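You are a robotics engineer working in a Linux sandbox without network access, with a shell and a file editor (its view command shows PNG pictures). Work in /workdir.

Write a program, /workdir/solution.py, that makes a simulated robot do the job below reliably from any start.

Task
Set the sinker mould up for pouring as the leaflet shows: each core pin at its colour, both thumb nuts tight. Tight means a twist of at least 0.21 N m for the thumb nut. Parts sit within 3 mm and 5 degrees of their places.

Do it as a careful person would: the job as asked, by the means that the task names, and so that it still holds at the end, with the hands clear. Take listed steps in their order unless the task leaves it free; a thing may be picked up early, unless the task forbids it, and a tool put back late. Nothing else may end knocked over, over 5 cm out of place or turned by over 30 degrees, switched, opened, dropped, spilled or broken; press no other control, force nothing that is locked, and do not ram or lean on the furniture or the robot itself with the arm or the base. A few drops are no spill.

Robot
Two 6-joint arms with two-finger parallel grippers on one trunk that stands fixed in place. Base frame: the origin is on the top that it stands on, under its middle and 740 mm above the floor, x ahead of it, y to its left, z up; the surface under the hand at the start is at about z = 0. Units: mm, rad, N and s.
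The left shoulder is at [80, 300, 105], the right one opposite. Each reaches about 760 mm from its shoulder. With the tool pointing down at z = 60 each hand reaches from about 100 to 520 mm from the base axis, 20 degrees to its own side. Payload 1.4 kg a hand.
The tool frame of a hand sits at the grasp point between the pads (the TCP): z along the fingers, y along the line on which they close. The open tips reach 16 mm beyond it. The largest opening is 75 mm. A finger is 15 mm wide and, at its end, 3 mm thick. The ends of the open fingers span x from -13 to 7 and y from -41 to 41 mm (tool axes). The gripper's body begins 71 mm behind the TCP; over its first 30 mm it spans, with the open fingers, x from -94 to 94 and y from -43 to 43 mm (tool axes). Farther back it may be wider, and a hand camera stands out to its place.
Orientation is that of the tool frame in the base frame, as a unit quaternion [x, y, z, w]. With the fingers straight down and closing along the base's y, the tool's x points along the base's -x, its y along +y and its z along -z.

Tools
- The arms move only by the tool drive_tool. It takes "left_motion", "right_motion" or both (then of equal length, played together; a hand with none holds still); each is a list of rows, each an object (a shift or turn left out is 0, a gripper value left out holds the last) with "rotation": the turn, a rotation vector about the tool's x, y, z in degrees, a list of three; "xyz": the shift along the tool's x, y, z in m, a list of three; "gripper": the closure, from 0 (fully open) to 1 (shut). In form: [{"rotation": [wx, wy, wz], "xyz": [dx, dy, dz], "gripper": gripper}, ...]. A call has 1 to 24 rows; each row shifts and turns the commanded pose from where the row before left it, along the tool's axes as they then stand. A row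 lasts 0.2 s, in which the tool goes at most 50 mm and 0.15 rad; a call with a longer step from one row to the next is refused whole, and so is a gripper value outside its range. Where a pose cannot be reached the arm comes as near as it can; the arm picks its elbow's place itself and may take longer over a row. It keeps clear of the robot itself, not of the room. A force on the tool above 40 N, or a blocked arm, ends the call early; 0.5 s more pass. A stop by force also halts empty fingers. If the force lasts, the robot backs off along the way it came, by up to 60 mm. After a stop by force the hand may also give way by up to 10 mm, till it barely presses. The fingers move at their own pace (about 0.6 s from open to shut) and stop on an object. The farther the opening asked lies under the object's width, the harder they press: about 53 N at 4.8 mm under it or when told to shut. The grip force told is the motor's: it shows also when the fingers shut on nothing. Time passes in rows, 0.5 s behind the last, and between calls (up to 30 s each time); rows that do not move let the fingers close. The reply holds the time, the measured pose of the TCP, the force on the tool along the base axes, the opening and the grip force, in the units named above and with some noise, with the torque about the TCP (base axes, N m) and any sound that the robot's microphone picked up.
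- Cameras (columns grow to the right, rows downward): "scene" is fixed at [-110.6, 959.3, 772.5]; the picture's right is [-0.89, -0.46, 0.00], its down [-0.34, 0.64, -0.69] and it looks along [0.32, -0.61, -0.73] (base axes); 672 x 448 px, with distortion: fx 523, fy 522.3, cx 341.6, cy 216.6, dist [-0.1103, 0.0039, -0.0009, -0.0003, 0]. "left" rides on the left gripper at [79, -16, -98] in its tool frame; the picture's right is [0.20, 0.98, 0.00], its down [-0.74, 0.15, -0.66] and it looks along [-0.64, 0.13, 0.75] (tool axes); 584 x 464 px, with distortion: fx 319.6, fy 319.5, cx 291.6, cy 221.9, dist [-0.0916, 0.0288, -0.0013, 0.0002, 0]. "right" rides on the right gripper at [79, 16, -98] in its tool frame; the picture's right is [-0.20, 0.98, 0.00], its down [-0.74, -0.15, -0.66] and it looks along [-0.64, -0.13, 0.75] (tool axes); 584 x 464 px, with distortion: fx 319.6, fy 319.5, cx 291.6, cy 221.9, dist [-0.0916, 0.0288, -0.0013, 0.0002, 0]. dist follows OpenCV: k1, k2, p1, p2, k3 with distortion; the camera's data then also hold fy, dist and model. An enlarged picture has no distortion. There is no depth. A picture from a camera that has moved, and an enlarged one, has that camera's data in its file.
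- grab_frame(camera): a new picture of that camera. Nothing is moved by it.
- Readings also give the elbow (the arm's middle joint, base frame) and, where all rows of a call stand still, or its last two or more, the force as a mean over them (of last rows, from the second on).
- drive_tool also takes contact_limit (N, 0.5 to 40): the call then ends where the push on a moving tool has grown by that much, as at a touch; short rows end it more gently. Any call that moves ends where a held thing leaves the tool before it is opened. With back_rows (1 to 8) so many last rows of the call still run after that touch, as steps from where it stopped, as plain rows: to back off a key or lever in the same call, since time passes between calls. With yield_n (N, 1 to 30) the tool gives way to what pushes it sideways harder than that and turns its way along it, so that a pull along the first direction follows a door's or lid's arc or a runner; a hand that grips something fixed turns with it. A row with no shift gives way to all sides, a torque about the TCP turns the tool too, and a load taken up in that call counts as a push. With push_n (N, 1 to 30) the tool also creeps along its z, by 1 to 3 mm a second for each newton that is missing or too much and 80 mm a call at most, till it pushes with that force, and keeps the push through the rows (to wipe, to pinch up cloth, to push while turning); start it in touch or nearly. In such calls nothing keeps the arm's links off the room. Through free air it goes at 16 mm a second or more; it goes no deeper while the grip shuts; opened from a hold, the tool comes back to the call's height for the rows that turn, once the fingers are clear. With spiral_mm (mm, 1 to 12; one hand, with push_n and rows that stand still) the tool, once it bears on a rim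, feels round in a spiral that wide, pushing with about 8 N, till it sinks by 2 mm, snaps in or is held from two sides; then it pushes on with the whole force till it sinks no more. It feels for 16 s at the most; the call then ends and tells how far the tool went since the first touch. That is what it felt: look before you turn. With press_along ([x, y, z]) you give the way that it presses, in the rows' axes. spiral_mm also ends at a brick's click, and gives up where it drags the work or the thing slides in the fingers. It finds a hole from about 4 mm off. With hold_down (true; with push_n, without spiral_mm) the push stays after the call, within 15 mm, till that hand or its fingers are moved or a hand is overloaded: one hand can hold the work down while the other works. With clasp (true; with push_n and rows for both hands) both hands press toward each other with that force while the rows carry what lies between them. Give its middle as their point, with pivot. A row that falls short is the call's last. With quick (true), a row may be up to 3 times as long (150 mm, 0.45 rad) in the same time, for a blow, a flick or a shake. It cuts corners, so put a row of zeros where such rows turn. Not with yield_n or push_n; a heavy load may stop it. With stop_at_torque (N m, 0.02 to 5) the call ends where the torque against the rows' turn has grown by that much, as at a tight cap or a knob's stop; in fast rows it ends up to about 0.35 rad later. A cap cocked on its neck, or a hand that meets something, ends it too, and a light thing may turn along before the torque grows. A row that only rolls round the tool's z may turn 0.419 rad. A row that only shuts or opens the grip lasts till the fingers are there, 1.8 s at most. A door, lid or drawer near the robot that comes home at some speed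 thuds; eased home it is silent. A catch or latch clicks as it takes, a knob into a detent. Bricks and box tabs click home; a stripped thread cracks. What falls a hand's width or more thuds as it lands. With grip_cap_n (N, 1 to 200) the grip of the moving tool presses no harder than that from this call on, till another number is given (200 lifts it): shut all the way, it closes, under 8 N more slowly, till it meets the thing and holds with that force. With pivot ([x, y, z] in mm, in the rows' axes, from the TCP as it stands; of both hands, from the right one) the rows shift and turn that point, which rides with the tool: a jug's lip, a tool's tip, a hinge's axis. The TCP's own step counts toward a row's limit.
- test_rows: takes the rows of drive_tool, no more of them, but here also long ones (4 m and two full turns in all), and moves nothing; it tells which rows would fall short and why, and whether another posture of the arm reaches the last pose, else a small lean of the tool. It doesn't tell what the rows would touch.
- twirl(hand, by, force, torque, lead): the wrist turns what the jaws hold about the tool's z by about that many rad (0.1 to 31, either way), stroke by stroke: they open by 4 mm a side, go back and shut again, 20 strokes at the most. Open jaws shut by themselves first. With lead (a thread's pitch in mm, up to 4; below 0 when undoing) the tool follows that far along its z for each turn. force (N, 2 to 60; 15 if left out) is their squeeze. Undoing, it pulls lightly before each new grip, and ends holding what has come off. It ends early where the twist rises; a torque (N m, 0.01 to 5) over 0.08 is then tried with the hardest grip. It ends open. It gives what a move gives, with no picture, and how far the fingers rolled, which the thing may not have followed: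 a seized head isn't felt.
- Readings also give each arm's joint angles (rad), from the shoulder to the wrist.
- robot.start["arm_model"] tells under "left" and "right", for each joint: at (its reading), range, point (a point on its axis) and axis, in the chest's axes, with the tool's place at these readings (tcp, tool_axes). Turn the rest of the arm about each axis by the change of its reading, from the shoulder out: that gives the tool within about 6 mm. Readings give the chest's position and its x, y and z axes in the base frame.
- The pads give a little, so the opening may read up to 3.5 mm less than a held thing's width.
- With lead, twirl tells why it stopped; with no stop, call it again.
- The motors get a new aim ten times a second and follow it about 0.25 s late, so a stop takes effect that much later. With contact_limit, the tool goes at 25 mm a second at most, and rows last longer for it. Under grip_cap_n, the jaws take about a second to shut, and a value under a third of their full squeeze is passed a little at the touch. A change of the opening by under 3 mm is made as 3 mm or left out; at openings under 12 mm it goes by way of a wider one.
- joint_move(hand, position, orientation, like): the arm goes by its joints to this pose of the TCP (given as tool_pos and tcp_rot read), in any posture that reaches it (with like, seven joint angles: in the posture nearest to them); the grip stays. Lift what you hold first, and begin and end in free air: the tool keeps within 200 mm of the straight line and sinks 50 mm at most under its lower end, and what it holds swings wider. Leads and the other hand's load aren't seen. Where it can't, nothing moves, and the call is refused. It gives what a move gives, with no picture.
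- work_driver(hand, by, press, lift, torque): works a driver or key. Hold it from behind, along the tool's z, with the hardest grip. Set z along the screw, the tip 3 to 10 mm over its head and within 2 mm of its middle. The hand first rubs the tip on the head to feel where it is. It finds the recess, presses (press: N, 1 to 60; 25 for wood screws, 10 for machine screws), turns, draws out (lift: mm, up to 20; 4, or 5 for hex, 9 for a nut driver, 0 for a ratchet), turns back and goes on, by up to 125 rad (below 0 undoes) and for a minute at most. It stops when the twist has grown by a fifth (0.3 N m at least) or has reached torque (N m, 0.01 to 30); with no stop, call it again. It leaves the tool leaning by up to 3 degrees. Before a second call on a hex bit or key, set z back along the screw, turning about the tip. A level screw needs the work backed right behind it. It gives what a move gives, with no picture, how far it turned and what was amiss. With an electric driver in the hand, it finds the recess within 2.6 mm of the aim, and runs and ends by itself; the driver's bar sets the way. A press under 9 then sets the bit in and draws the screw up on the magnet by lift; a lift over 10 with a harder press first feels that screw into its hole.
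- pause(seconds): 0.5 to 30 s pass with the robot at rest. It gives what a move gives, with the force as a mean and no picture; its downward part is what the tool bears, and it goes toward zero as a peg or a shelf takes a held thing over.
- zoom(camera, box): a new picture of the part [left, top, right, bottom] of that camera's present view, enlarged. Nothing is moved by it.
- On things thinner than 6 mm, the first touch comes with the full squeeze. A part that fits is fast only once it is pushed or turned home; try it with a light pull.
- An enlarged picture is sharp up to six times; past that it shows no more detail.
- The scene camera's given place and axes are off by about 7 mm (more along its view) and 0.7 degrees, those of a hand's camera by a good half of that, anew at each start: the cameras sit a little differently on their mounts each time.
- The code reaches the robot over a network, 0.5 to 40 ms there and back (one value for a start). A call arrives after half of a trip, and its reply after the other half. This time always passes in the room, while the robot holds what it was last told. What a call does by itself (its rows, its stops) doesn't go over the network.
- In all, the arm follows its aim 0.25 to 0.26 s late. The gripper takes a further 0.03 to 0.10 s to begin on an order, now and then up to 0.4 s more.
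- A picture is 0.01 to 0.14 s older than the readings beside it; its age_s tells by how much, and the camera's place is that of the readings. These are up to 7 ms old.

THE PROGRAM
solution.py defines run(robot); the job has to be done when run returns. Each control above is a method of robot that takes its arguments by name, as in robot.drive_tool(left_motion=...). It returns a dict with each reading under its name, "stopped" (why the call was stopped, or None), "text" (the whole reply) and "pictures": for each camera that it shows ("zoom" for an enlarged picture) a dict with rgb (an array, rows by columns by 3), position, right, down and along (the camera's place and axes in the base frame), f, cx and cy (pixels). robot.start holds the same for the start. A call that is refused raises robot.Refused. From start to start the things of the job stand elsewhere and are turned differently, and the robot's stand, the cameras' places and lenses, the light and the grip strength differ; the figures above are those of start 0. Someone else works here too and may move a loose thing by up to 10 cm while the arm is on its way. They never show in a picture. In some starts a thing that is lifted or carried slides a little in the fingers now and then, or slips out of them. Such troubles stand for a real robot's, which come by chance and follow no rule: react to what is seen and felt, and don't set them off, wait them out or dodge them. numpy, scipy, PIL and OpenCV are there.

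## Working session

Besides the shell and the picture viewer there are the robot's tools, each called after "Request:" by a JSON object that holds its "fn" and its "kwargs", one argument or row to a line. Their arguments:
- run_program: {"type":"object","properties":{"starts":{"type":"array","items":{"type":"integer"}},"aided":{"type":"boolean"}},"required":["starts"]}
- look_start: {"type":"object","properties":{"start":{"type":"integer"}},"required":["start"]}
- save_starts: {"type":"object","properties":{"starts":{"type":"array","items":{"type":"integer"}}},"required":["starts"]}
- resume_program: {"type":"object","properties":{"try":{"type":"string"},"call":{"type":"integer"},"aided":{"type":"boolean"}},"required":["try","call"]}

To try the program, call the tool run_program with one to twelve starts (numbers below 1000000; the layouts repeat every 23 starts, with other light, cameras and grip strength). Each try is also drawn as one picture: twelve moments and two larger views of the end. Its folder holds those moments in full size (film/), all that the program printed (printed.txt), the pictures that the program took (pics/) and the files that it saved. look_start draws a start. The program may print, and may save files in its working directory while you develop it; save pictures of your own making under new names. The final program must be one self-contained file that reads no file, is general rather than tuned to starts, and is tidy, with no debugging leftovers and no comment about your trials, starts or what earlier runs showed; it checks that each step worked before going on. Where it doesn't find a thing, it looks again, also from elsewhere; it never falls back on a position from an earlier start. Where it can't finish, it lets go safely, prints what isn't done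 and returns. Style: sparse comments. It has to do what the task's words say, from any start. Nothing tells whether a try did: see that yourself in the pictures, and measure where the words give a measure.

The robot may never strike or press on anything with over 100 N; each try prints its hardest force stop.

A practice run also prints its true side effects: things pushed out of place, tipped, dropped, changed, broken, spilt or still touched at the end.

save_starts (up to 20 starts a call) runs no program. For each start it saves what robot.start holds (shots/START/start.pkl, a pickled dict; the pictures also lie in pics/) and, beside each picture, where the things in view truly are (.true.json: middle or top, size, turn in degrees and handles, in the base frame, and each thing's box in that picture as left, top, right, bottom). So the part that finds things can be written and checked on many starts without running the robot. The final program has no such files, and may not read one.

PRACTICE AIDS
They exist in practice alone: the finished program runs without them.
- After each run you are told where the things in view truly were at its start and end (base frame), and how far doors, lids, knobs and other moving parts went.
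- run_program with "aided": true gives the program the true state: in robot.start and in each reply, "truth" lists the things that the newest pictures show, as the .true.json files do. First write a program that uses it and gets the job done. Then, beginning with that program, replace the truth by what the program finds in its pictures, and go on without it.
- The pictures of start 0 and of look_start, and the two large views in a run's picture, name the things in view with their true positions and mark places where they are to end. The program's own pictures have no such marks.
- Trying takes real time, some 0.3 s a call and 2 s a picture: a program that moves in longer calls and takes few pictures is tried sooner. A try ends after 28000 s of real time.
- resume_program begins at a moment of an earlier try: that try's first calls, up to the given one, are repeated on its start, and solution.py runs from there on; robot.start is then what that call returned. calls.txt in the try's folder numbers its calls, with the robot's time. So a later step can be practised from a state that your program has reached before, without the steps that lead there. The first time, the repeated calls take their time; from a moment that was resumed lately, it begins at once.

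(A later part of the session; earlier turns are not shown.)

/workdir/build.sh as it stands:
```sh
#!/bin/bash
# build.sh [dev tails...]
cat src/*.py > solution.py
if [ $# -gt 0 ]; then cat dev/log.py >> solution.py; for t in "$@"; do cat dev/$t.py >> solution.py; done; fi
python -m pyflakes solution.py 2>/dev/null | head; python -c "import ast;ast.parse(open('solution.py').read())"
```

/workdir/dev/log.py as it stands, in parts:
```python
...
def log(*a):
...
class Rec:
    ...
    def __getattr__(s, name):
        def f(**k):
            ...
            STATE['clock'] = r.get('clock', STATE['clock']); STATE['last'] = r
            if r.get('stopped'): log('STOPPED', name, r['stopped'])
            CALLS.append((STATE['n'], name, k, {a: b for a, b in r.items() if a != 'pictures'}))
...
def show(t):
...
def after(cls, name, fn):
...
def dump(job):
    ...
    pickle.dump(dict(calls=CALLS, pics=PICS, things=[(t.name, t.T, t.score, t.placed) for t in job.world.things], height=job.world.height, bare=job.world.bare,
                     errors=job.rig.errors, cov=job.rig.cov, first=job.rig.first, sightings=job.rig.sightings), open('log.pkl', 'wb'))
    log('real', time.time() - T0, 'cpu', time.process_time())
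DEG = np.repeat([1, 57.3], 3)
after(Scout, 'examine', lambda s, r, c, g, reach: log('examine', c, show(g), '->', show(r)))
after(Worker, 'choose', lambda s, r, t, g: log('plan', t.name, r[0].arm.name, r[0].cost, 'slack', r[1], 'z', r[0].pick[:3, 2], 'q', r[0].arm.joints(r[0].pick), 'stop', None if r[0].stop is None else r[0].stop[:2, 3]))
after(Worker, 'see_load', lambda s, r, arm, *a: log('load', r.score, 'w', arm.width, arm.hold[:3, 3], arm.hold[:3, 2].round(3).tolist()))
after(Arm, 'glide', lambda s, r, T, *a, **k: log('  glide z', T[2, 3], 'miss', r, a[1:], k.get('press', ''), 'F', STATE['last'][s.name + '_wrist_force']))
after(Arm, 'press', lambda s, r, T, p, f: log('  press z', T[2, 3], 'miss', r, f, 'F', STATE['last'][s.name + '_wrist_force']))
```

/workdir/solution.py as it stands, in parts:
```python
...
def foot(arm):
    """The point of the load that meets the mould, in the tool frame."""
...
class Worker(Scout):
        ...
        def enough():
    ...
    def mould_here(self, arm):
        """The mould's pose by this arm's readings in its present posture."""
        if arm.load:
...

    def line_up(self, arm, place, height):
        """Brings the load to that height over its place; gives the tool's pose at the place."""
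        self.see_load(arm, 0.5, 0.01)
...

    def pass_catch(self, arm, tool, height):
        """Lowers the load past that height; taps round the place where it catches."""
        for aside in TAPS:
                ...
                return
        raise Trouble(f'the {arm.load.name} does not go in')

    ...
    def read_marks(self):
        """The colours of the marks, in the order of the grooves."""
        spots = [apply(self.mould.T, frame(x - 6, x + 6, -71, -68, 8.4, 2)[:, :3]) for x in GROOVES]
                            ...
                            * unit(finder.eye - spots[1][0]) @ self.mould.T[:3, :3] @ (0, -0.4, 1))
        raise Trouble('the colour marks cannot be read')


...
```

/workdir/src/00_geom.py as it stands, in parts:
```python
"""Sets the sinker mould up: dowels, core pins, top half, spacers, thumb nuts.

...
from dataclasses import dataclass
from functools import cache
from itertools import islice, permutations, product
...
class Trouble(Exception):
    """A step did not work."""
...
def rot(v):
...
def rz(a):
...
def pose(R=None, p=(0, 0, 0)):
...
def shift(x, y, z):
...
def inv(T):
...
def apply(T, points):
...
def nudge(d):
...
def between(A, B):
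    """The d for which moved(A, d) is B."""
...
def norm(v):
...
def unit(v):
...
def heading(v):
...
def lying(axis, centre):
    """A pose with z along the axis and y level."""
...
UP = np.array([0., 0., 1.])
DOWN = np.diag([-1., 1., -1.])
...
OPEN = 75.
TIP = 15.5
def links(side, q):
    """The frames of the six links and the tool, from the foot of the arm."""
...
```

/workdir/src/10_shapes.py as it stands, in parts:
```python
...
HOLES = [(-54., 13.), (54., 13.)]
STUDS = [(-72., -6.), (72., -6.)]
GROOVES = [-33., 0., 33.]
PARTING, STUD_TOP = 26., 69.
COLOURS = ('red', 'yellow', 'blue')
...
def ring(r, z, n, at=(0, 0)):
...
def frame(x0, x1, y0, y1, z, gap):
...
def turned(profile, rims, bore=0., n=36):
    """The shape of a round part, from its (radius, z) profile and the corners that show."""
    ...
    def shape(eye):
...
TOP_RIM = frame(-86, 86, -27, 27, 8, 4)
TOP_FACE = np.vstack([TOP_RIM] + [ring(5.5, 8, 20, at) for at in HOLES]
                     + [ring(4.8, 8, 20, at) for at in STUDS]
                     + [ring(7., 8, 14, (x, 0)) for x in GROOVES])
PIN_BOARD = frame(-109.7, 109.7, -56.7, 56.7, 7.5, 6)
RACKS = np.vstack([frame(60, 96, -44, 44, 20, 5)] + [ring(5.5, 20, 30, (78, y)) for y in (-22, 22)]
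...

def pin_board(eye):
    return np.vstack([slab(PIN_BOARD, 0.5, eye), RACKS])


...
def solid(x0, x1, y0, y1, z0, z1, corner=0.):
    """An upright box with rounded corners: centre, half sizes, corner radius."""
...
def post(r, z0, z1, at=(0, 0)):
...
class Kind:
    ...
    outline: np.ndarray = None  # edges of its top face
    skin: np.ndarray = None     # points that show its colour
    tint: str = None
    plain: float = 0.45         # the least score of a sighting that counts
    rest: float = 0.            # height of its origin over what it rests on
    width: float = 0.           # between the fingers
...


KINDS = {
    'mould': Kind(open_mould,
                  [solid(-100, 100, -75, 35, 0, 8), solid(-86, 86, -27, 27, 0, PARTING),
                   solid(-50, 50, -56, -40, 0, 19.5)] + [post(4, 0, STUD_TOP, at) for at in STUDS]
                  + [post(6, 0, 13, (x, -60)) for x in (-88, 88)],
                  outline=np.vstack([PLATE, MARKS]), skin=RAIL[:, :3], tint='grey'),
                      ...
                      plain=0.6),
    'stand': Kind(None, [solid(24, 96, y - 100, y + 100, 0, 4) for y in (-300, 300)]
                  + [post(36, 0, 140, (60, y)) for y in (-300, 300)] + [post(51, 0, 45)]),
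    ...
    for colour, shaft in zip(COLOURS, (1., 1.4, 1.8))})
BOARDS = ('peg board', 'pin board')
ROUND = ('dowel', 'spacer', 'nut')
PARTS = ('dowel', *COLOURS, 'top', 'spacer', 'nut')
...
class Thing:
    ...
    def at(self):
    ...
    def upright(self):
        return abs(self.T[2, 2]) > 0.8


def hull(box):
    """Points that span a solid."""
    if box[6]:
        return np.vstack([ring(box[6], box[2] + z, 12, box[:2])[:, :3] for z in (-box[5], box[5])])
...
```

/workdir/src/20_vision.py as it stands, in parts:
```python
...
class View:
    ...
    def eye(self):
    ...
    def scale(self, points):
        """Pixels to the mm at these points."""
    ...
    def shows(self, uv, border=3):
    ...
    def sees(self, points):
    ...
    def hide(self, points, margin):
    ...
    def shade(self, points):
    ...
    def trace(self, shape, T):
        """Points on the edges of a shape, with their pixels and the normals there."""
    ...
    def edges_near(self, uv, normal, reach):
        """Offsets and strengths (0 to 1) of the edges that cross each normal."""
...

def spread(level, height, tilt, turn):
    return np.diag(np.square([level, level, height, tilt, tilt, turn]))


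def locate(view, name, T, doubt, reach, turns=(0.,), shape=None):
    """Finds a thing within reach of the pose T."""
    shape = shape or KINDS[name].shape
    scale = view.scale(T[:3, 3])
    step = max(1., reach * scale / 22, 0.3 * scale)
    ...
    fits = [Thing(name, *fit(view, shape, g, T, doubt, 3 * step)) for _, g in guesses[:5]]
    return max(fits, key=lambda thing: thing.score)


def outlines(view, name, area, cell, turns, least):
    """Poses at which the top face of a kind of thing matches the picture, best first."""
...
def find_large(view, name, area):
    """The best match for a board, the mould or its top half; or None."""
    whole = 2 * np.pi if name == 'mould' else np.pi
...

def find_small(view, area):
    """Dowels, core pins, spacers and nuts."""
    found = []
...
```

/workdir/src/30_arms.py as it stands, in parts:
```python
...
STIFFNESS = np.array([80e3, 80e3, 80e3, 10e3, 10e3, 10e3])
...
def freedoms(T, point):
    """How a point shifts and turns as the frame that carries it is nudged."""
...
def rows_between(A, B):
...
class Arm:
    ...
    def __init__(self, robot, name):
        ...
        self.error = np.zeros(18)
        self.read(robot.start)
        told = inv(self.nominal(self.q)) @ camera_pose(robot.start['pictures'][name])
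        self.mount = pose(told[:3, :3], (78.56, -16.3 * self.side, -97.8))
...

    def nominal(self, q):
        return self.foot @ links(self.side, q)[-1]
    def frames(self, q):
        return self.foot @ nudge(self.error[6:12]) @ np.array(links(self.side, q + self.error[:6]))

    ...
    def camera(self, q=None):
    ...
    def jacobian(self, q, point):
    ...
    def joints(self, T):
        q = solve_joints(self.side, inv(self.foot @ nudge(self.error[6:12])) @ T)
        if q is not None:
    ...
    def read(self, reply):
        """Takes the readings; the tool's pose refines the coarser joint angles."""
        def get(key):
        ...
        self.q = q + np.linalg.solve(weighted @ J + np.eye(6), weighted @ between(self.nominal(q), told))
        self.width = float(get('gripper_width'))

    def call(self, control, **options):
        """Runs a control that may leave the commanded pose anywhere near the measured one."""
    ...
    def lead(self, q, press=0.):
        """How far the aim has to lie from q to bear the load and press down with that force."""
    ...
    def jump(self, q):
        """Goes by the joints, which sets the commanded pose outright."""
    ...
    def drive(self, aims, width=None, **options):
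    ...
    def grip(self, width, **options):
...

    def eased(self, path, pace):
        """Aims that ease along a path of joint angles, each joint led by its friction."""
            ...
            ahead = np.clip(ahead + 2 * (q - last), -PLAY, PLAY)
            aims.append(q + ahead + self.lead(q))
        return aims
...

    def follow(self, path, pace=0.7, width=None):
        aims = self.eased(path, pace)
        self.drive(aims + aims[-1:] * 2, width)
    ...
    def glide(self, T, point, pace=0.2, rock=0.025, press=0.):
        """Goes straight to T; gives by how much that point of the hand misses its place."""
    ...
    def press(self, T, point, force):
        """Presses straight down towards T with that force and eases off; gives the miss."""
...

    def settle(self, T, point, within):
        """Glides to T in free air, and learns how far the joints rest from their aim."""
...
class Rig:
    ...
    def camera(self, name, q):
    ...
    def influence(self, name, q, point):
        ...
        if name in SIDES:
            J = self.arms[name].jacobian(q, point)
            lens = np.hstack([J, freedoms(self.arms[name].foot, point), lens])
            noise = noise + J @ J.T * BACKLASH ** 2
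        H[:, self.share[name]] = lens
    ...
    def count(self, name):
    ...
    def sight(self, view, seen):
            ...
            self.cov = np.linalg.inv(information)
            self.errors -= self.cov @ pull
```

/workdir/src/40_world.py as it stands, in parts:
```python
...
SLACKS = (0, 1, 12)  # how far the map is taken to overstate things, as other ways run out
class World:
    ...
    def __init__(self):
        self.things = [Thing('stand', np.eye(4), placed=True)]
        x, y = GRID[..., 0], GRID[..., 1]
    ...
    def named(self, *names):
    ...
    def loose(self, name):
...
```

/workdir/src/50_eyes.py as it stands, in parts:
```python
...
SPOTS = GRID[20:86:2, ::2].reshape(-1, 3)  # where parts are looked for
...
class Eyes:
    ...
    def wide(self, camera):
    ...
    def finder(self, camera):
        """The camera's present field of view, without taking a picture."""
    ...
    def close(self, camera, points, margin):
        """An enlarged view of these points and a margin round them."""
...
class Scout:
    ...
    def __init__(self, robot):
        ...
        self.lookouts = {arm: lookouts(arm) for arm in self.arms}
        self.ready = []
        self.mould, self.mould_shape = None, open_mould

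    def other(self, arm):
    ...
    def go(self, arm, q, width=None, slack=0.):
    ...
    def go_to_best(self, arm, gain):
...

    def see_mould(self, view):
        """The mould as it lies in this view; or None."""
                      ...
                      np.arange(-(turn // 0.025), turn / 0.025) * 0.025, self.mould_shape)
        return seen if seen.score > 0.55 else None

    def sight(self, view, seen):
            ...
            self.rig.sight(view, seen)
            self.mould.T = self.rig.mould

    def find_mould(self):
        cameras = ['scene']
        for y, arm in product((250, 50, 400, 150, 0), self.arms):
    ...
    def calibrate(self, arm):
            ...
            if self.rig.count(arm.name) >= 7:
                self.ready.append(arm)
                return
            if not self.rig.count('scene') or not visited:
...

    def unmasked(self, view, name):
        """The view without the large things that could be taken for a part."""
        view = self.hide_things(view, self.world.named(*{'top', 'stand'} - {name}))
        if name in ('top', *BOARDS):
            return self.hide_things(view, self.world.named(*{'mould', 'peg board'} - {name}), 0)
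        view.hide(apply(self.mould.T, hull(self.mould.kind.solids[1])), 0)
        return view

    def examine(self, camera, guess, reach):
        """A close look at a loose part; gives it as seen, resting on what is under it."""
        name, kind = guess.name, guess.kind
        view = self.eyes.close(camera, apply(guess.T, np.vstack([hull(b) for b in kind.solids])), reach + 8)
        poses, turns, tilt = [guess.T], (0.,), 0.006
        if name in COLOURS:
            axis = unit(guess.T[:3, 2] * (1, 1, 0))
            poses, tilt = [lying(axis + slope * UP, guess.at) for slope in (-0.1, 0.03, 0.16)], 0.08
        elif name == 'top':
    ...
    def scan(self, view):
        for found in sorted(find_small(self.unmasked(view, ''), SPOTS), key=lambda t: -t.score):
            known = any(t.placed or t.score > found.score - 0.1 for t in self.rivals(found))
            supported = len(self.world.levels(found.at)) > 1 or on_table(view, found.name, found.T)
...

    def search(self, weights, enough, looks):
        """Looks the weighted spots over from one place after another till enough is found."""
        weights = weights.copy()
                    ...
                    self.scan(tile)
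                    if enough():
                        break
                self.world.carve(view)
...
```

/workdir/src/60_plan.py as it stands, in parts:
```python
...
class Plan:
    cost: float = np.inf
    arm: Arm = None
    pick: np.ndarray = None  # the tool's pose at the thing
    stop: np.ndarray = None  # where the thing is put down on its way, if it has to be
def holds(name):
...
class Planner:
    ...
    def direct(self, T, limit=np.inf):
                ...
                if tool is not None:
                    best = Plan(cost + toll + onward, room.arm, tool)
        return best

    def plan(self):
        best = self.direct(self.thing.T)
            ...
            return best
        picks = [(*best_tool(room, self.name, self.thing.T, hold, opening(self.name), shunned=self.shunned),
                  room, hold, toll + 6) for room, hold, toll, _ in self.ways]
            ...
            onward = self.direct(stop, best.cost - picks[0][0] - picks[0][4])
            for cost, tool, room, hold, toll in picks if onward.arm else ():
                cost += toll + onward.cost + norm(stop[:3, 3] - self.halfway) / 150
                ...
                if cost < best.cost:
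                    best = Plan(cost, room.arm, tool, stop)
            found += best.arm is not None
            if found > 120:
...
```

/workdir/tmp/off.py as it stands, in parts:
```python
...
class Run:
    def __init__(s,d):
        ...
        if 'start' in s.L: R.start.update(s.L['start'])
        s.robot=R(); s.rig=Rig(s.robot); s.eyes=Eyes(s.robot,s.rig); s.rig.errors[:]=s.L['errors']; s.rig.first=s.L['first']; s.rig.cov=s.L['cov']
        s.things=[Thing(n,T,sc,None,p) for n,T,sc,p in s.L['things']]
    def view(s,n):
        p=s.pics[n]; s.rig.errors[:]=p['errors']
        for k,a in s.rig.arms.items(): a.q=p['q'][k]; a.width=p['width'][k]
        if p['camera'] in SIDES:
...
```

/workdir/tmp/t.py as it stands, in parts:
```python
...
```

```bash
cd /workdir; python - <<'E'
def sub(f,*pairs):
    s=open(f).read()
    for a,b in zip(pairs[::2],pairs[1::2]):
        assert s.count(a)==1,(f,a,s.count(a)); s=s.replace(a,b)
    open(f,'w').write(s)
open('tmp/ed.py','w').write('''def sub(f,*pairs):
    import glob
    f=glob.glob('/workdir/src/'+f+'*')[0] if f[0].isdigit() else '/workdir/'+f
    s=open(f).read()
    for a,b in zip(pairs[::2],pairs[1::2]):
        if isinstance(a,tuple):
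            assert s.count(a[0])==1,(f,a,s.count(a[0])); i=s.index(a[0]); j=s.index(a[1],i+1) if a[1] else len(s); s=s[:i]+b+s[j:]
        else:
            assert s.count(a)==1,(f,a,s.count(a)); s=s.replace(a,b)
    open(f,'w').write(s)
''')
E
cat > tmp/e.py <<'E'
from ed import sub
sub('30',
"        self.read(robot.start)\n",
"        self.home = np.delete(robot.start[f'{name}_joint angles'], 2)\n        self.refit()\n        self.read(robot.start)\n",
"    def nominal(self, q):",
'''    def refit(self):
        """Places the foot, taking the readings of the TCP's position to be right in the home posture."""
        told, true = (links(self.side, self.home + error)[-1][:3, 3] for error in (0, self.error[:6]))
        self.base = self.foot @ nudge(self.error[6:12]) @ shift(*told - true)

    def nominal(self, q):''',
"return self.foot @ nudge(self.error[6:12]) @ np.array(links","return self.base @ np.array(links",
"inv(self.foot @ nudge(self.error[6:12])) @ T","inv(self.base) @ T",
'''            J = self.arms[name].jacobian(q, point)
            lens = np.hstack([J, freedoms(self.arms[name].foot, point), lens])
''','''            arm = self.arms[name]
            J = arm.jacobian(q, point)
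            lens = np.hstack([J, freedoms(arm.foot, point), lens])
            lens[:3, :6] -= arm.jacobian(arm.home, arm.tool(arm.home)[:3, 3])[:3]
''',
"            self.errors -= self.cov @ pull\n","            self.errors -= self.cov @ pull\n            for arm in self.arms.values():\n                arm.refit()\n",
"        self.width = float(get('gripper_width'))\n","        self.width, self.twist = float(get('gripper_width')), get('ft_torque')[2]\n",
"def eased(self, path, pace):","def eased(self, path, pace, press=0.):",
"aims.append(q + ahead + self.lead(q))","aims.append(q + ahead + self.lead(q, press))",
'''    def follow(self, path, pace=0.7, width=None):
        aims = self.eased(path, pace)''','''    def follow(self, path, pace, width=None, press=0.):
        aims = self.eased(path, pace, press)''',
"    def settle(self",'''    def wring(self, point, torque):
        """Adds a clockwise torque (N m) about the upright through that point."""
        self.drive([self.aim - 1000 * torque * self.jacobian(self.q, point)[5] / STIFFNESS] * 3)

    def relax(self):
        self.drive([self.q + self.sag] * 2)

    def settle(self''')
sub('10',
"    skin: np.ndarray = None     # points that show its colour\n    tint: str = None\n","    skin: np.ndarray = None     # points that show its colour\n    tint: str = None\n    tell: object = None         # the shape of what tells it from its likes\n",
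('TOP_FACE = ','PIN_BOARD ='),'''TOP_HOLES = np.vstack([ring(5.5, 8, 20, at) for at in HOLES] + [ring(4.8, 8, 20, at) for at in STUDS])
TOP_FACE = np.vstack([TOP_RIM, TOP_HOLES] + [ring(7., 8, 14, (x, 0)) for x in GROOVES])
''',
("    'stand': Kind(","BOARDS ="),'''    'stand': Kind(None, [post(51, 0, 45)]),
    'foot': Kind(None, [solid(-36, 36, -100, 100, 0, 4), post(36, 0, 140)]),
    'top': Kind(lambda eye: TOP_FACE, [solid(-86, 86, -27, 27, -8, 8)], outline=TOP_FACE,
                skin=frame(-80, 80, -22, 22, 8, 15)[:, :3], tint='grey', tell=lambda eye: TOP_HOLES,
                plain=0.55, rest=8, width=54, bite=-1, weight=3.8, catches=(43, 26, 15)),
    'dowel': Kind(turned([(3.8, -14), (5, -12.7), (5, 12.7), (3.8, 14)], (0, 1, 2, 3), n=24),
                  [post(5, -14, 14)], 2, ring(4.6, 13.5, 24), ring(2, 14, 6)[:, :3], 'grey',
                  rest=14, width=10, hold=9, bite=5, catches=(13,)),
    'spacer': Kind(turned([(9.35, -5), (9.95, -4.3), (9.95, 4.3), (9.35, 5)], (1, 2), bore=4.46),
                   [post(10, -5, 5)], 2, np.vstack([ring(9.8, 5, 36), ring(4.46, 5, 20)]),
                   ring(7, 5, 12)[:, :3], 'grey', lambda eye: ring(4.46, 5, 24),
                   rest=5, width=20, bite=2.5, catches=(27, 10)),
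    'nut': Kind(turned([(9, -7.5), (9.01, -1.71), (15.15, -1.7), (15.15, 6.4), (14, 7.5)],
                       (0, 2, 3), bore=4.3),
                [post(15.5, -7.5, 7.5)], 2, np.vstack([ring(15, 7.5, 40), ring(4.3, 7.5, 24)]),
                ring(9, 7.5, 12)[:, :3], 'yellow', lambda eye: ring(4.3, 7.5, 24),
                rest=7.5, width=30.5, hold=2.5, bite=6, catches=(17,)),
}
KINDS.update({colour: Kind(
    turned([(5, -17), (7, -15), (7, 15), (5, 17), (shaft, 17.01), (shaft, 76)], (0, 1, 2, 3, 5), n=30),
    [post(6.5, -17, 17), post(1.8, 17, 77)], skin=np.vstack([ring(5, z, 8) for z in (-12, -4, 4, 12)])[:, :3],
    tint=colour, tell=partial(flanks, shaft, 22, 75, 25), rest=6.5, width=13, bite=4, catches=(2,))
    for colour, shaft in zip(COLOURS, (1., 1.4, 1.8))})
''',
'''        return abs(self.T[2, 2]) > 0.8
''','''        return abs(self.T[2, 2]) > 0.8

    @property
    def span(self):
        return apply(self.T, np.vstack([hull(box) for box in self.kind.solids]))
''')
sub('00',"import cache","import cache, partial")
sub('20',
"def spread(level",'''def clarity(view, shape, T):
    """How well the picture's edges bear out what it shows of a shape."""
    _, uv, normal = view.trace(shape, T)
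    shown = view.shows(uv)
    if shown.sum() < 6:
        return 0.3
    sharp = max(0.9, 0.25 * view.scale(T[:3, 3]))
    offsets, strengths = view.edges_near(uv[shown], normal[shown], 2 * sharp)
    return (strengths * np.exp(-0.5 * (offsets / sharp) ** 2)).max(1).mean()


def spread(level''',
"    shape = shape or KINDS[name].shape\n","    shape, tell = shape or KINDS[name].shape, KINDS[name].tell\n",
"    return max(fits, key=lambda thing: thing.score)\n\n\ndef outlines","    for thing in fits if tell else ():\n        thing.score = np.sqrt(thing.score * clarity(view, tell, thing.T))\n    return max(fits, key=lambda thing: thing.score)\n\n\ndef outlines")
sub('50',
"        self.ready = []\n","        self.feet = {arm: Thing('foot', arm.base) for arm in self.arms}\n        self.world.things += self.feet.values()\n        self.ready = []\n",
"def see_mould(self, view):","def see_mould(self, view, least=0.55):",
"seen.score > 0.55 else None","seen.score > least else None",
"            self.mould.T = self.rig.mould\n","            self.mould.T = self.rig.mould\n            for arm, foot in self.feet.items():\n                foot.T = arm.base\n",
("    def unmasked(","        poses, turns, tilt = "),'''    def unmasked(self, view, name):
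        """The view without the things that could be taken for one of that name."""
        view = self.hide_things(view, self.world.named(*{'top', 'stand', 'foot'} - {name}))
        if name in ('top', *BOARDS):
            return self.hide_things(view, self.world.named(*{'mould', 'peg board'} - {name}), 0)
        _, block, _, *posts = self.mould.kind.solids
        for box in (block, *posts):
            view.hide(apply(self.mould.T, hull(box)), 1)
        return self.hide_things(view, [thing for thing in self.world.named(*PARTS) if thing.placed])

    def examine(self, camera, guess, reach):
        """A close look at a loose part; gives it as seen, resting on what is under it."""
        name, kind = guess.name, guess.kind
        view = self.eyes.close(camera, guess.span, reach + 8)
''',
"poses, tilt = [lying(axis + slope * UP, guess.at) for slope in (-0.1, 0.03, 0.16)], 0.08",
"poses = [lying(way * axis + slope * UP, guess.at) for way in (1, -1) for slope in (-0.12, 0.02, 0.16)]\n            tilt = 0.08",
"t.score > found.score - 0.1 for","t.score > min(0.7, found.score - 0.1) for")
sub('40',"[Thing('stand', np.eye(4), placed=True)]","[Thing('stand', np.eye(4))]")
sub('60',
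"    arm: Arm = None\n","    room: Room = None\n    hold: np.ndarray = None\n",
"best = Plan(cost + toll + onward, room.arm, tool)","best = Plan(cost + toll + onward, room, hold, tool)",
("    def plan(self):","        picks = ["),"    def by_stop(self, limit):\n        best = Plan(limit)\n",
"if onward.arm else","if onward.room else",
"Plan(cost, room.arm, tool, stop)","Plan(cost, room, hold, tool, stop)",
"best.arm is not None","best.room is not None")
E
python tmp/e.py
cat > src/70_work.py <<'E'
# ---------------------------------------------------------------- handling parts

def pinch(arm):
    return np.array([0, 0, TIP - arm.load.kind.bite])


def toe(arm):
    """The point of the load that meets the mould, in the tool frame."""
    return apply(arm.hold, (0, 0, 30 if arm.load.name in COLOURS else -arm.load.kind.rest))


def holding(arm):
    return arm.load is not None and -4 < arm.width - arm.load.kind.width < 2


def pinched(thing, hold):
    """A part's pose in the tool frame once the pads have centred and squared it."""
    R, middle = hold[:3, :3], apply(hold, (0, 0, thing.kind.hold))
    if thing.name == 'top':
        R = rot(np.cross(R[:, 1], (0, np.sign(R[1, 1]), 0))) @ R
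    else:
        R = rot(np.cross(R[:, 2], unit(R[:, 2] * (1, 0, 1)))) @ R
    return pose(R, middle * (1, 0, 1)) @ shift(0, 0, -thing.kind.hold)


class Carrier(Scout):
    """Finds, picks up, carries and puts down parts."""

    def __init__(self, robot):
        super().__init__(robot)
        self.shunned = []

    def work_area(self):
        return np.exp(-norm((SPOTS - apply(self.mould.T, (-50, -20, 0))) / (330, 380, 1)) ** 4)

    def found(self, *names):
        return all(sum(t.placed or t.score > 0.6 for t in self.world.named(name)) >= KINDS[name].count
                   for name in names)

    def lose(self, thing):
        """Forgets where a part was, and looks for it round there."""
        self.world.things.remove(thing)
        self.search(np.exp(-(norm(SPOTS - thing.at * (1, 1, 0)) / 140) ** 4), [thing.name], 3)

    def look_for(self, name):
        self.search(self.work_area(), [name], 7)
        if not self.world.loose(name):
            for arm in self.arms:
                with suppress(Trouble):
                    self.calibrate(arm)
            self.search(self.work_area() ** 0.25, [name], 9)
        if not self.world.loose(name):
            raise Trouble(f'no {name} is to be seen')

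    def choose(self, slots):
        """The easiest part to take to one of these places: the part, the place and the plan."""
        pairs = [(thing, slot) for slot in slots for thing in self.world.loose(slot.name)]
        pairs = [pair for pair in pairs if pair[0].score > 0.6] or pairs
        for slack in SLACKS:
            planners = [Planner(self, thing, self.mould.T @ slot.T, slack, self.shunned) for thing, slot in pairs]
            plans = [planner.direct(planner.thing.T) for planner in planners]
            for i, planner in enumerate(planners):
                least = min(plan.cost for plan in plans)
                if least > 9 and (plan := planner.by_stop(least)).room:
                    plans[i] = plan
            plan, pair = min(zip(plans, pairs), key=lambda option: option[0].cost)
            if plan.room:
                return *pair, plan
        self.lose(pairs[0][0])
        raise Trouble(f'there is no way to take the {pairs[0][0].name}')

    def approach(self, slots):
        """Brings an open hand over a part for one of these places, and sees that it is there."""
        for _ in range(8):
            for name in {slot.name for slot in slots}:
                if not self.world.loose(name):
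                    self.look_for(name)
            thing, slot, plan = self.choose(slots)
            arm = plan.room.arm
            if arm not in self.ready:
                self.calibrate(arm)
                continue
            self.rest(self.other(arm))
            self.shunned.append(plan.pick)
            self.go(arm, above(arm, plan.pick, 45), opening(thing.name), plan.room.slack)
            self.shunned.pop()
            if self.still_there(thing, plan, 20):
                arm.settle(shift(0, 0, 17) @ plan.pick, plan.hold[:3, 3], 1.2)
                if self.still_there(thing, plan, 6):
                    return thing, slot, plan
        raise Trouble(f'the {slots[0].name} is not where it was seen')

    def still_there(self, thing, plan, reach):
        """Looks at the part under the hand and fits the plan to it; tells whether that still holds."""
        arm = plan.room.arm
        seen = self.examine(arm.name, thing, reach)
        if seen.score < seen.kind.plain:
            self.rise(arm, 30)
            self.lose(thing)
            return False
        thing.T, thing.score = seen.T, max(thing.score, seen.score)
        planned, width = plan.pick, opening(thing.name)
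        plan.pick = min((T @ inv(plan.hold) for T in alike(thing.name, thing.T)),
                        key=lambda tool: rows_between(planned, tool))
        off = between(planned, plan.pick)
        return (norm(off[:3]) < reach and norm(off[3:]) < 0.3 and strain(arm, plan.pick) < np.inf
                and crowding(plan.room, plan.pick, width) < crowding(plan.room, planned, width) + 2)

    def rise(self, arm, lift):
        tool = arm.tool()
        arm.follow([above(arm, tool, z) for z in np.linspace(0, lift, 6)[1:]], 0.22)

    def pick(self, thing, plan):
        arm = plan.room.arm
        self.shunned.append(plan.pick)
        if arm.glide(plan.pick, (0, 0, TIP - thing.kind.bite), 0.1)[2] > 3:
            raise Trouble(f'the fingers do not get down to the {thing.name}')
        arm.grip(0, grip_cap_n=7)
        arm.grip(0, grip_cap_n=200)
        arm.load, arm.hold = thing, pinched(thing, inv(arm.tool()) @ thing.T)
        self.see_load(arm, lifted=False)
        self.shunned.pop()
        self.rise(arm, 45)

    def see_load(self, arm, lifted=True):
        """Measures how the part sits in the fingers; once lifted, it may have slid."""
        thing, tool = arm.load, arm.tool()
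        if not holding(arm):
            raise Trouble(f'the {thing.name} is not in the fingers')
        thing.T = tool @ arm.hold
        view = self.eyes.close(arm.name, thing.span, 10)
        ways = freedoms(tool @ shift(*pinch(arm)), thing.at)

        def look(play, reach):
            return locate(view, thing.name, thing.T, (ways * play) @ (ways * play).T, reach)
        seen = look((3, 1, 0.5, 0.008, 0.01, 0.012), 4)
        if lifted:
            slid = look((1.5, 0.3, 4, 0.008, 0.1, 0.012), 8)
            if norm(seen.at - thing.at) > 0.7 or slid.score > seen.score + 0.08:
                seen = slid
        if seen.score > 0.35:
            thing.T, arm.hold = seen.T, inv(tool) @ seen.T
        return seen

    def hover(self, arm, goal, lift):
        """Carries the load to over its goal; gives the goal turned as the hand holds it."""
        thing = arm.load
        for slack in SLACKS:
            _, tool = best_tool(self.room(arm, slack=slack), thing.name, shift(0, 0, 2) @ goal, arm.hold,
                                thing.kind.width + 8)
            if tool is not None:
                self.go(arm, above(arm, tool, lift + 15), slack=slack)
                arm.follow([above(arm, tool, lift - 2)], 0.25)
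                return shift(0, 0, -2) @ tool @ arm.hold
        raise Trouble(f'there is no way to set the {thing.name} down')

    def let_go(self, arm):
        thing, arm.load = arm.load, None
        thing.T = arm.tool() @ arm.hold
        arm.relax()
        arm.grip(thing.kind.width + 9)

    def lay_down(self, arm, place):
        thing = arm.load
        place = self.hover(arm, place, 15)
        self.see_load(arm)
        tool = place @ inv(arm.hold)
        arm.settle(shift(0, 0, 5) @ tool, arm.hold[:3, 3], 1.5)
        arm.glide(tool, arm.hold[:3, 3], 0.05, 0.015, 1.5)
        self.let_go(arm)
        thing.T = place
        self.rise(arm, 45)

    def fetch(self, slots):
        """Picks up a part in a grasp that can take it to one of these places."""
        for _ in range(4):
            thing, slot, plan = self.approach(slots)
            self.pick(thing, plan)
            if plan.stop is None:
                return plan.room.arm, slot
            self.lay_down(plan.room.arm, plan.stop)
        raise Trouble(f'the {thing.name} cannot be brought round')

    def free_hands(self):
        """After a mishap: puts down what is held, and lifts the hands off the work."""
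        for arm in self.arms:
            with suppress(Trouble, self.robot.Refused):
                arm.call('pause', seconds=1.)
                arm.jump(arm.q)
                thing = arm.load
                if holding(arm):
                    self.rise(arm, max(10, 105 - arm.tool()[2, 3]))
                    room = self.room(arm)
                    for place in free_places(self.world, room, thing, arm.tool()[:3, 3]):
                        if best_tool(room, thing.name, place, arm.hold, opening(thing.name), 9)[0] < 9:
                            self.lay_down(arm, place)
                            break
                elif thing or arm.tool()[2, 3] < 100:
                    arm.load = None
                    arm.grip(min(OPEN, arm.width + 8))
                    self.rise(arm, 45)
                    if thing:
                        thing.T = arm.tool() @ arm.hold
                        self.lose(thing)


E
cat > src/80_job.py <<'E'
# ---------------------------------------------------------------- the job

TAPS = np.array([0.6 * np.sqrt(i) * rz(2.4 * i)[:2, 0] for i in range(18)])
SHAFT = np.array([(0, 0, 22), (0, 0, 70)])
TIGHT = 0.42  # N m as read; the joints' friction takes up to 0.1 of it


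def in_groove(T, place):
    """Whether a pin at T, in the mould's frame, lies in its place."""
    off = apply(T, SHAFT) - apply(place, SHAFT)
    return np.all(abs(off) < (0.75, 1.7, 2))


class Job(Carrier):
    def survey(self):
        for arm in self.arms:
            self.rest(arm)
        self.find_mould()
        self.calibrate(min(self.arms, key=lambda arm: norm(arm.foot[:3, 3] - apply(self.mould.T, (-60, 0, 0)))))
        self.search(self.work_area(), PARTS + BOARDS, 6)
        self.world.surveyed = True

    def read_marks(self):
        """The colours of the marks, in the order of the grooves."""
        spots = [apply(self.mould.T, frame(x - 6, x + 6, -71, -68, 8.4, 2)[:, :3]) for x in GROOVES]
        arm = self.ready[0]
        for _ in range(6):
            view = self.hide_things(self.eyes.close(arm.name, np.vstack(spots), 40), self.world.named(*COLOURS))
            red, blue, _ = np.array([view.shade(points) for points in spots]).T
            order = list(np.argsort(blue))
            order[:2] = sorted(order[:2], key=lambda i: -red[i])
            if (all(view.sees(points).any() for points in spots) and red[order[0]] > red[order[1]] + 0.2
                    and blue[order[2]] > blue[order[1]] + 0.6 and blue[order[1]] < 0.1):
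                return [COLOURS[order.index(i)] for i in range(3)]
            self.rest(self.other(arm))
            self.go_to_best(arm, lambda finder: finder.sees(np.vstack(spots)).all()
                            * unit(finder.eye - spots[1][0]) @ self.mould.T[:3, :3] @ (0, -0.4, 1))
        raise Trouble('the colour marks cannot be read')

    def mould_here(self, arm):
        """The mould's pose by this arm's readings in its present posture."""
        if arm.load:
            arm.load.T = arm.tool() @ arm.hold
        view = self.eyes.wide(arm.name)
        seen = self.see_mould(view, 0.3)
        if seen and seen.score > 0.7 and not arm.load and self.mould_shape is open_mould:
            self.sight(view, seen)
            return arm.camera() @ inv(view.T) @ seen.T
        return seen.T if seen else self.mould.T

    def line_up(self, arm, place, height):
        """Brings the load to that height over its place; gives the tool's pose at the place."""
        self.see_load(arm)
        for turn in range(3):
            tool = self.mould_here(arm) @ place @ inv(arm.hold)
            miss = apply(arm.tool(), toe(arm)) - apply(tool, toe(arm)) - height * UP
            if turn and norm(miss * (1, 1, 0.3)) < 0.6:
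                break
            arm.settle(shift(0, 0, height) @ tool, toe(arm), 0.6)
        return tool

    def pass_catch(self, arm, tool, height):
        """Lowers the load past that height; taps round the place where it catches."""
        for aside in TAPS:
            goal = shift(*aside, height - 4.5) @ tool
            if aside.any():
                arm.glide(shift(0, 0, 7) @ goal, toe(arm), 0.1)
            miss = arm.glide(goal, toe(arm), 0.08)
            if arm.load.name == 'dowel':
                miss = arm.press(goal, toe(arm), 9)
            if miss[2] < 2.2:
                return shift(*aside, 0) @ tool
        raise Trouble(f'the {arm.load.name} does not go in')

    def bed_pin(self, arm, tool, place):
        for _ in range(6):
            arm.glide(tool, toe(arm), 0.05, 0.015, press=1.5)
            self.see_load(arm)
            if in_groove(inv(self.mould_here(arm)) @ arm.load.T, place):
                return
            tool = self.line_up(arm, place, 4)

    def insert(self, arm, slot):
        name, catches = slot.name, slot.kind.catches
        place = inv(self.mould.T) @ self.hover(arm, self.mould.T @ slot.T, catches[0] + 12)
        tool = self.line_up(arm, place, catches[0] + 3)
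        if name in COLOURS:
            self.bed_pin(arm, tool, place)
            return
        for height in catches:
            tool = self.pass_catch(arm, tool, height)
        if name == 'nut':
            self.start_thread(arm, tool @ arm.hold)
        elif name == 'dowel':
            for force in (15, 22):
                arm.press(tool, toe(arm), force)
        elif not any(arm.press(tool, toe(arm), force)[2] < 3 for force in (5, 9)):
            raise Trouble(f'the {name} does not go down')

    def arc(self, arm, T, hold):
        """The longest run of postures that turn a nut at T clockwise."""
        room = self.room(arm, [t for t in self.world.named('nut', 'spacer') if norm(t.at - T[:3, 3]) < 40], 1)
        runs = [[]]
        for spin in np.arange(0, -11, -0.12):
            q = arm.joints(T @ pose(rz(spin)) @ inv(hold))
            if q is not None and abs(q[5]) < 1.9 and room.at(q, 48) > 10:
                runs[-1].append(q)
            else:
                runs.append([])
        arc = max(runs, key=len)
        if len(arc) < 4:
            raise Trouble('there is no room to turn the nut')
        return arc

    def turn_back(self, arm, arc, pace):
        here = np.argmin([abs(q[5] - arm.q[5]) for q in arc])
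        arm.follow(arc[here::-1], pace)

    def start_thread(self, arm, T):
        self.turn_back(arm, self.arc(arm, shift(0, 0, 10) @ T, arm.hold), 0.6)
        arm.grip(0, grip_cap_n=12)
        arm.follow(self.arc(arm, shift(0, 0, 7) @ T, arm.hold), 0.6, press=3)
        log('thread', (arm.tool() @ arm.hold)[:3, 3] - T[:3, 3], 'twist', arm.twist)

    def see_placed(self, arm, thing, slot):
        """Looks at a part that should be at its place; gives its pose in the mould's frame."""
        mould = self.mould_here(arm)
        if slot.name in COLOURS:
            expected, doubt, turns = mould @ slot.T, spread(3, 0.6, 0.02, 0.05), (-0.06, -0.03, 0, 0.03, 0.06)
        else:
            expected, doubt, turns = mould @ shift(0, 0, 2) @ slot.T, spread(0.4, 5, 0.005, 0.005), (0,)
        view = self.eyes.close(arm.name, Thing(slot.name, expected).span, 14)
        seen = locate(view, slot.name, expected, doubt, 7, turns, dowel_head if slot.name == 'dowel' else None)
        T = inv(mould) @ seen.T
        log('placed', slot.name, seen.score, between(slot.T, T) * DEG)
        if seen.score < 0.4 or norm((T[:3, 3] - slot.at)[:2]) > 2.5:
            raise Trouble(f'the {slot.name} is not at its place')
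        thing.T = seen.T
        return T

    def excess(self, arm, thing, slot):
        """How far a part stands over its place."""
        return self.see_placed(arm, thing, slot)[2, 3] - slot.at[2]

    def push_home(self, arm, thing, force):
        """Presses on a dowel's head with the shut fingertips."""
        end = np.array([1., 0, TIP])
        head = shift(*apply(thing.T, (0, 0, 14)))
        _, tool = best_tool(self.room(arm, [thing], 1), 'dowel', head, pose(DOWN, end), 0)
        if tool is None:
            raise Trouble('there is no way to press on the dowel')
        self.go(arm, above(arm, tool, 30), 0, 1)
        arm.settle(shift(0, 0, 4) @ tool, end, 0.7)
        arm.glide(shift(0, 0, -2) @ tool, end, 0.05, 0.01)
        arm.press(shift(0, 0, -2) @ tool, end, force)
        self.rise(arm, 35)
        arm.grip(opening('dowel'))

    def tighten(self, arm, thing, slot):
        """Runs a nut down with a grip that slips once it is seated, then twists it tight."""
        hold, width = holds('nut')[0], opening('nut')
        T = shift(*thing.at[:2], slot.at[2])
        arc = self.arc(arm, T, hold)
        arm.grip(width)
        for stroke in range(16):
            if arm.drift > 300:
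                arm.jump(arm.q)
            self.turn_back(arm, arc, 0.9)
            arm.grip(0, grip_cap_n=10)
            t0 = arm.twist
            arm.follow(arc, 0.8, press=1.5)
            twist = arm.twist
            log('stroke', stroke, len(arc), 'twist', t0, twist, 'w', arm.width, (arm.tool() @ hold)[:3, 3] - T[:3, 3], STATE['last'][arm.name + '_wrist_force'])
            arm.relax()
            arm.grip(width)
            with suppress(Trouble):
                if self.excess(arm, thing, slot) < 1.5 and twist > 0.15:
                    break
        self.turn_back(arm, arc[len(arc) // 2:], 0.9)
        arm.settle(arm.tool(arc[len(arc) // 2]), hold[:3, 3], 1.)
        arm.grip(0, grip_cap_n=10)
        arm.grip(0, grip_cap_n=200)
        arm.relax()
        held = 0
        for _ in range(40):
            log('wring', arm.twist, np.degrees(heading(arm.tool()[:, 0])), STATE['last'][arm.name + '_wrist_force'], np.degrees(arm.aim - arm.q))
            arm.wring(T[:3, 3], np.clip(TIGHT - arm.twist, -0.1, 0.25))
            held += arm.twist > TIGHT - 0.04
            if held > 2:
                break
        arm.relax()
        arm.grip(width)
        self.rise(arm, 45)

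    def finish(self, arm, thing, slot):
        """Sees that a part is in its place, and sends it home where it must."""
        if slot.name in COLOURS:
            done = in_groove(self.see_placed(arm, thing, slot), slot.T)
        else:
            if slot.name == 'nut':
                self.tighten(arm, thing, slot)
            if slot.name == 'dowel' and self.excess(arm, thing, slot) > -1.5:
                self.push_home(arm, thing, 30)
            done = self.excess(arm, thing, slot) < 2.5
        if not done:
            raise Trouble(f'the {slot.name} does not sit right')
        thing.T, thing.placed = self.mould.T @ slot.T, True

    def install(self, slots):
        """Puts a part in one of these places, and tells which."""
        arm, slot = self.fetch(slots)
        thing = arm.load
        self.insert(arm, slot)
        self.let_go(arm)
        if slot.name != 'nut':
            self.rise(arm, 45)
        if slot.name == 'top':
            self.mould_shape, thing.placed = shut_mould, True
        self.finish(arm, thing, slot)
        return slot

    def fill(self, slots):
        for mishaps in range(8, 0, -1):
            try:
                while slots:
                    log('=====', slots[0].name)
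                    slots.remove(self.install(slots))
                return
            except (Trouble, self.robot.Refused) as e:
                log('MISHAP', e)
                self.free_hands()
                if mishaps == 1:
                    raise

    def steps(self):
        """The places of each step's parts, in the mould's frame."""
        yield [Thing('dowel', shift(*hole, 27)) for hole in HOLES]
        yield [Thing(colour, lying((0, 1, 0), (x, -45.5, PARTING))) for colour, x in zip(self.read_marks(), GROOVES)]
        yield [Thing('top', shift(0, 0, 34))]
        yield [Thing('spacer', shift(*stud, 47)) for stud in STUDS]
        yield [Thing('nut', shift(*stud, 59.5)) for stud in STUDS]

    def work(self):
        undone = ['dowels', 'core pins', 'top half', 'spacers', 'thumb nuts']
        try:
            self.survey()
            for slots in self.steps():
                self.fill(slots)
                undone.pop(0)
            print('The mould is set up.')
        except (Trouble, self.robot.Refused) as trouble:
            print(f'Not done: {", ".join(undone)} ({trouble}).')
        for arm in self.arms:
            self.rest(arm)


def run(robot):
    Job(robot).work()
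E
cat > tmp/e.py <<'E'
from ed import sub
sub('50',"def search(self, weights, enough, looks):","def search(self, weights, names, looks):",
"till enough is found","till these things are found",
"                    if enough():\n                        break","                    if self.found(*names):\n                        break",
"            if enough():\n                return","            if self.found(*names):\n                return",
"    def search(self",'''    def found(self, *names):
        return all(sum(t.placed or t.score > 0.6 for t in self.world.named(name)) >= KINDS[name].count
                   for name in names)

    def search(self''',
"                self.ready.append(arm)\n","                self.ready += [arm] * (arm not in self.ready)\n")
sub('70',("    def found(","    def lose("),"")
sub('10',"def pin_board(eye):",'''dowel_head = turned([(5, 0), (5, 12.7), (3.8, 14)], (1, 2), n=24)


def pin_board(eye):''')
sub('dev/log.py',("after(Worker, 'choose'",None),'''after(Carrier, 'choose', lambda s, r, slots: log('plan', show(r[0]), r[1].at, r[2].room.arm.name, r[2].cost, 'slack', r[2].room.slack, 'z', r[2].pick[:3, 2], 'q', r[2].room.arm.joints(r[2].pick), 'stop', None if r[2].stop is None else r[2].stop[:2, 3]))
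after(Carrier, 'see_load', lambda s, r, arm, *a, **k: log('load', r.score, 'w', arm.width, arm.hold[:3, 3], arm.hold[:3, 2].round(3).tolist()))
after(Arm, 'glide', lambda s, r, T, *a, **k: log('  glide z', T[2, 3], 'miss', r, a[1:], k.get('press', ''), 'F', STATE['last'][s.name + '_wrist_force']))
after(Arm, 'press', lambda s, r, T, p, f: log('  press z', T[2, 3], 'miss', r, f, 'F', STATE['last'][s.name + '_wrist_force']))
after(Job, 'survey', lambda s, r: [log('have', show(t)) for t in s.world.things])
after(Job, 'read_marks', lambda s, r: log('marks', r))
def run(robot):
    job = Job(Rec(robot))
    try: job.work()
    except Exception: log(traceback.format_exc()); print('CRASH')
    dump(job)
''',"errors=job.rig.errors,","start={k: v for k, v in job.robot.start.items() if k != 'pictures'}, errors=job.rig.errors,",
"            if r.get('stopped')","            odd = [l for l in r.get('text', '').split('\\n') if 'sound' in l.lower() or 'heard' in l.lower()]\n            if odd: log('SOUND', odd)\n            if r.get('stopped')")
sub('tmp/off.py',"s.rig.errors[:]=p['errors']\n","s.rig.errors[:]=p['errors']; [a.refit() for a in s.rig.arms.values()]\n","s.rig.first=s.L['first'];","[a.refit() for a in s.rig.arms.values()]; s.rig.first=s.L['first'];")
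E
python tmp/e.py; : > dev/none.py; ./build.sh none
```

```text
(no output)
```

Request:
{"fn": "run_program", "kwargs": {
  "starts": [5,17,8]
}}

```text
start 5: the program ran to its end; ended at 123 s after 104 calls; force stops 0; side effects: mould dowel is still touched; picture: runs/016_start5/film.png
truly, at the start (base frame, mm): steel dowel middle [163.0, 499.0, 14.0], turned -103.0 degrees; steel dowel middle [385.0, 678.0, 14.0], turned -175.0 degrees; red core pin middle [174.0, 430.0, 8.0], turned -121.0 degrees; yellow core pin middle [258.0, 600.0, 14.0], turned -2.0 degrees; blue core pin middle [113.0, 559.0, 6.0], turned -106.0 degrees; mould top middle [396.0, 366.0, 8.0], turned 79.0 degrees; steel spacer middle [400.0, 168.0, 5.0], turned 43.0 degrees; steel spacer middle [313.0, 130.0, 5.0], turned 51.0 degrees; thumb nut middle [255.0, 194.0, 8.0], turned -115.0 degrees; thumb nut middle [406.0, 219.0, 8.0], turned -114.0 degrees; red sight bead middle [417.0, -180.0, 10.0], turned -90.0 degrees; large brass ring middle [352.0, -175.0, 5.0], turned -90.0 degrees; sinker mould leaflet middle [564.0, 395.0, 133.0], turned -90.0 degrees; black band middle [277.0, -185.0, 5.0], turned -90.0 degrees; orange crown middle [377.0, -95.0, 15.0], turned -90.0 degrees; lime antenna middle [382.0, 60.0, 38.0], turned -90.0 degrees
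truly, at the end (base frame, mm): steel dowel middle [293.0, 305.0, 51.0], turned -145.0 degrees; steel dowel middle [385.0, 678.0, 14.0], turned -175.0 degrees; red core pin middle [174.0, 430.0, 8.0], turned -121.0 degrees; yellow core pin middle [258.0, 600.0, 14.0], turned -2.0 degrees; blue core pin middle [113.0, 559.0, 6.0], turned -106.0 degrees; mould top middle [396.0, 366.0, 8.0], turned 79.0 degrees; steel spacer middle [400.0, 168.0, 5.0], turned 43.0 degrees; steel spacer middle [313.0, 130.0, 5.0], turned 51.0 degrees; thumb nut middle [255.0, 194.0, 8.0], turned -115.0 degrees; thumb nut middle [406.0, 219.0, 8.0], turned -114.0 degrees; balsa belly middle [302.0, 60.0, 34.0], turned -90.0 degrees; peg board middle [304.0, 60.0, 17.0], turned -90.0 degrees; lime antenna middle [382.0, 60.0, 38.0], turned -90.0 degrees; pin board middle [324.0, 558.0, 10.0], turned -91.0 degrees; sinker mould leaflet middle [564.0, 395.0, 133.0], turned -90.0 degrees; black band middle [277.0, -185.0, 5.0], turned -90.0 degrees
CRASH

start 17: the program ran to its end; ended at 116 s after 95 calls; force stops 0; side effects: mould dowel is still touched; picture: runs/016_start17/film.png
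truly, at the start (base frame, mm): steel dowel middle [343.0, 396.0, 22.0], turned 16.0 degrees; steel dowel middle [345.0, 164.0, 14.0], turned -91.0 degrees; red core pin middle [195.0, 354.0, 9.0], turned 170.0 degrees; blue core pin middle [260.0, 447.0, 15.0], turned -90.0 degrees; mould top middle [419.0, 192.0, 8.0], turned 100.0 degrees; steel spacer middle [269.0, 41.0, 5.0], turned -130.0 degrees; steel spacer middle [386.0, 346.0, 5.0], turned 132.0 degrees; thumb nut middle [164.0, 149.0, 8.0], turned -177.0 degrees; thumb nut middle [196.0, 87.0, 8.0], turned 21.0 degrees; red sight bead middle [417.0, -280.0, 10.0], turned -90.0 degrees; large brass ring middle [352.0, -275.0, 5.0], turned -90.0 degrees; orange crown middle [377.0, -195.0, 15.0], turned -90.0 degrees; sinker mould leaflet middle [581.0, 260.0, 133.0], turned -90.0 degrees; pin board middle [307.0, 447.0, 10.0], turned -90.0 degrees; white collar middle [367.0, -125.0, 5.0], turned -90.0 degrees; pike float leaflet middle [581.0, -165.0, 133.0], turned -90.0 degrees
truly, at the end (base frame, mm): steel dowel middle [292.0, 206.0, 51.0], turned 29.0 degrees; steel dowel middle [345.0, 164.0, 14.0], turned -91.0 degrees; red core pin middle [195.0, 354.0, 9.0], turned 170.0 degrees; yellow core pin middle [141.0, 415.0, 6.0], turned -162.0 degrees; blue core pin middle [260.0, 447.0, 15.0], turned -90.0 degrees; mould top middle [419.0, 192.0, 8.0], turned 100.0 degrees; steel spacer middle [269.0, 41.0, 5.0], turned -130.0 degrees; steel spacer middle [386.0, 346.0, 5.0], turned 132.0 degrees; thumb nut middle [164.0, 149.0, 8.0], turned -177.0 degrees; thumb nut middle [196.0, 87.0, 8.0], turned 21.0 degrees; balsa belly middle [302.0, -40.0, 34.0], turned -90.0 degrees; pin board middle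 [307.0, 447.0, 10.0], turned -90.0 degrees; peg board middle [304.0, -40.0, 17.0], turned -90.0 degrees; float stem middle [222.0, -40.0, 86.0], turned -90.0 degrees; lime antenna middle [382.0, -40.0, 38.0], turned -90.0 degrees; sinker mould leaflet middle [581.0, 260.0, 133.0], turned -90.0 degrees
CRASH

start 8: the program ran to its end; ended at 131 s after 123 calls; force stops 0; side effects: mould dowel is still touched; picture: runs/016_start8/film.png
truly, at the start (base frame, mm): steel dowel middle [222.0, 0.0, 14.0], turned -125.0 degrees; red core pin middle [222.0, 76.0, 9.0], turned 87.0 degrees; yellow core pin middle [179.0, 201.0, 6.0], turned 74.0 degrees; blue core pin middle [56.0, 105.0, 6.0], turned 84.0 degrees; mould top middle [426.0, -1.0, 8.0], turned -98.0 degrees; steel spacer middle [494.0, -124.0, 5.0], turned 115.0 degrees; steel spacer middle [132.0, -46.0, 5.0], turned 42.0 degrees; thumb nut middle [424.0, -137.0, 8.0], turned -104.0 degrees; thumb nut middle [196.0, -184.0, 8.0], turned 104.0 degrees; lime antenna middle [432.0, -290.0, 38.0], turned -90.0 degrees; balsa belly middle [352.0, -290.0, 34.0], turned -90.0 degrees; peg board middle [354.0, -290.0, 17.0], turned -90.0 degrees; float stem middle [272.0, -290.0, 86.0], turned -90.0 degrees; white collar middle [417.0, -375.0, 5.0], turned -90.0 degrees; pin board middle [357.0, 197.0, 10.0], turned -90.0 degrees; orange crown middle [427.0, -445.0, 15.0], turned -90.0 degrees
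truly, at the end (base frame, mm): steel dowel middle [344.0, 63.0, 52.0], turned -99.0 degrees; steel dowel middle [352.0, -87.0, 22.0], turned -115.0 degrees; red core pin middle [222.0, 76.0, 9.0], turned 87.0 degrees; blue core pin middle [56.0, 105.0, 6.0], turned 84.0 degrees; mould top middle [426.0, -1.0, 8.0], turned -98.0 degrees; steel spacer middle [494.0, -124.0, 5.0], turned 115.0 degrees; steel spacer middle [132.0, -46.0, 5.0], turned 42.0 degrees; thumb nut middle [424.0, -137.0, 8.0], turned -104.0 degrees; thumb nut middle [196.0, -184.0, 8.0], turned 104.0 degrees; pin board middle [357.0, 197.0, 10.0], turned -90.0 degrees; sinker mould leaflet middle [631.0, 10.0, 133.0], turned -90.0 degrees; small steel ring middle [257.0, -520.0, 5.0], turned -90.0 degrees; float stem middle [272.0, -290.0, 86.0], turned -90.0 degrees; black band middle [327.0, -535.0, 5.0], turned -90.0 degrees; balsa belly middle [352.0, -290.0, 34.0], turned -90.0 degrees; peg board middle [354.0, -290.0, 17.0], turned -90.0 degrees
CRASH
```

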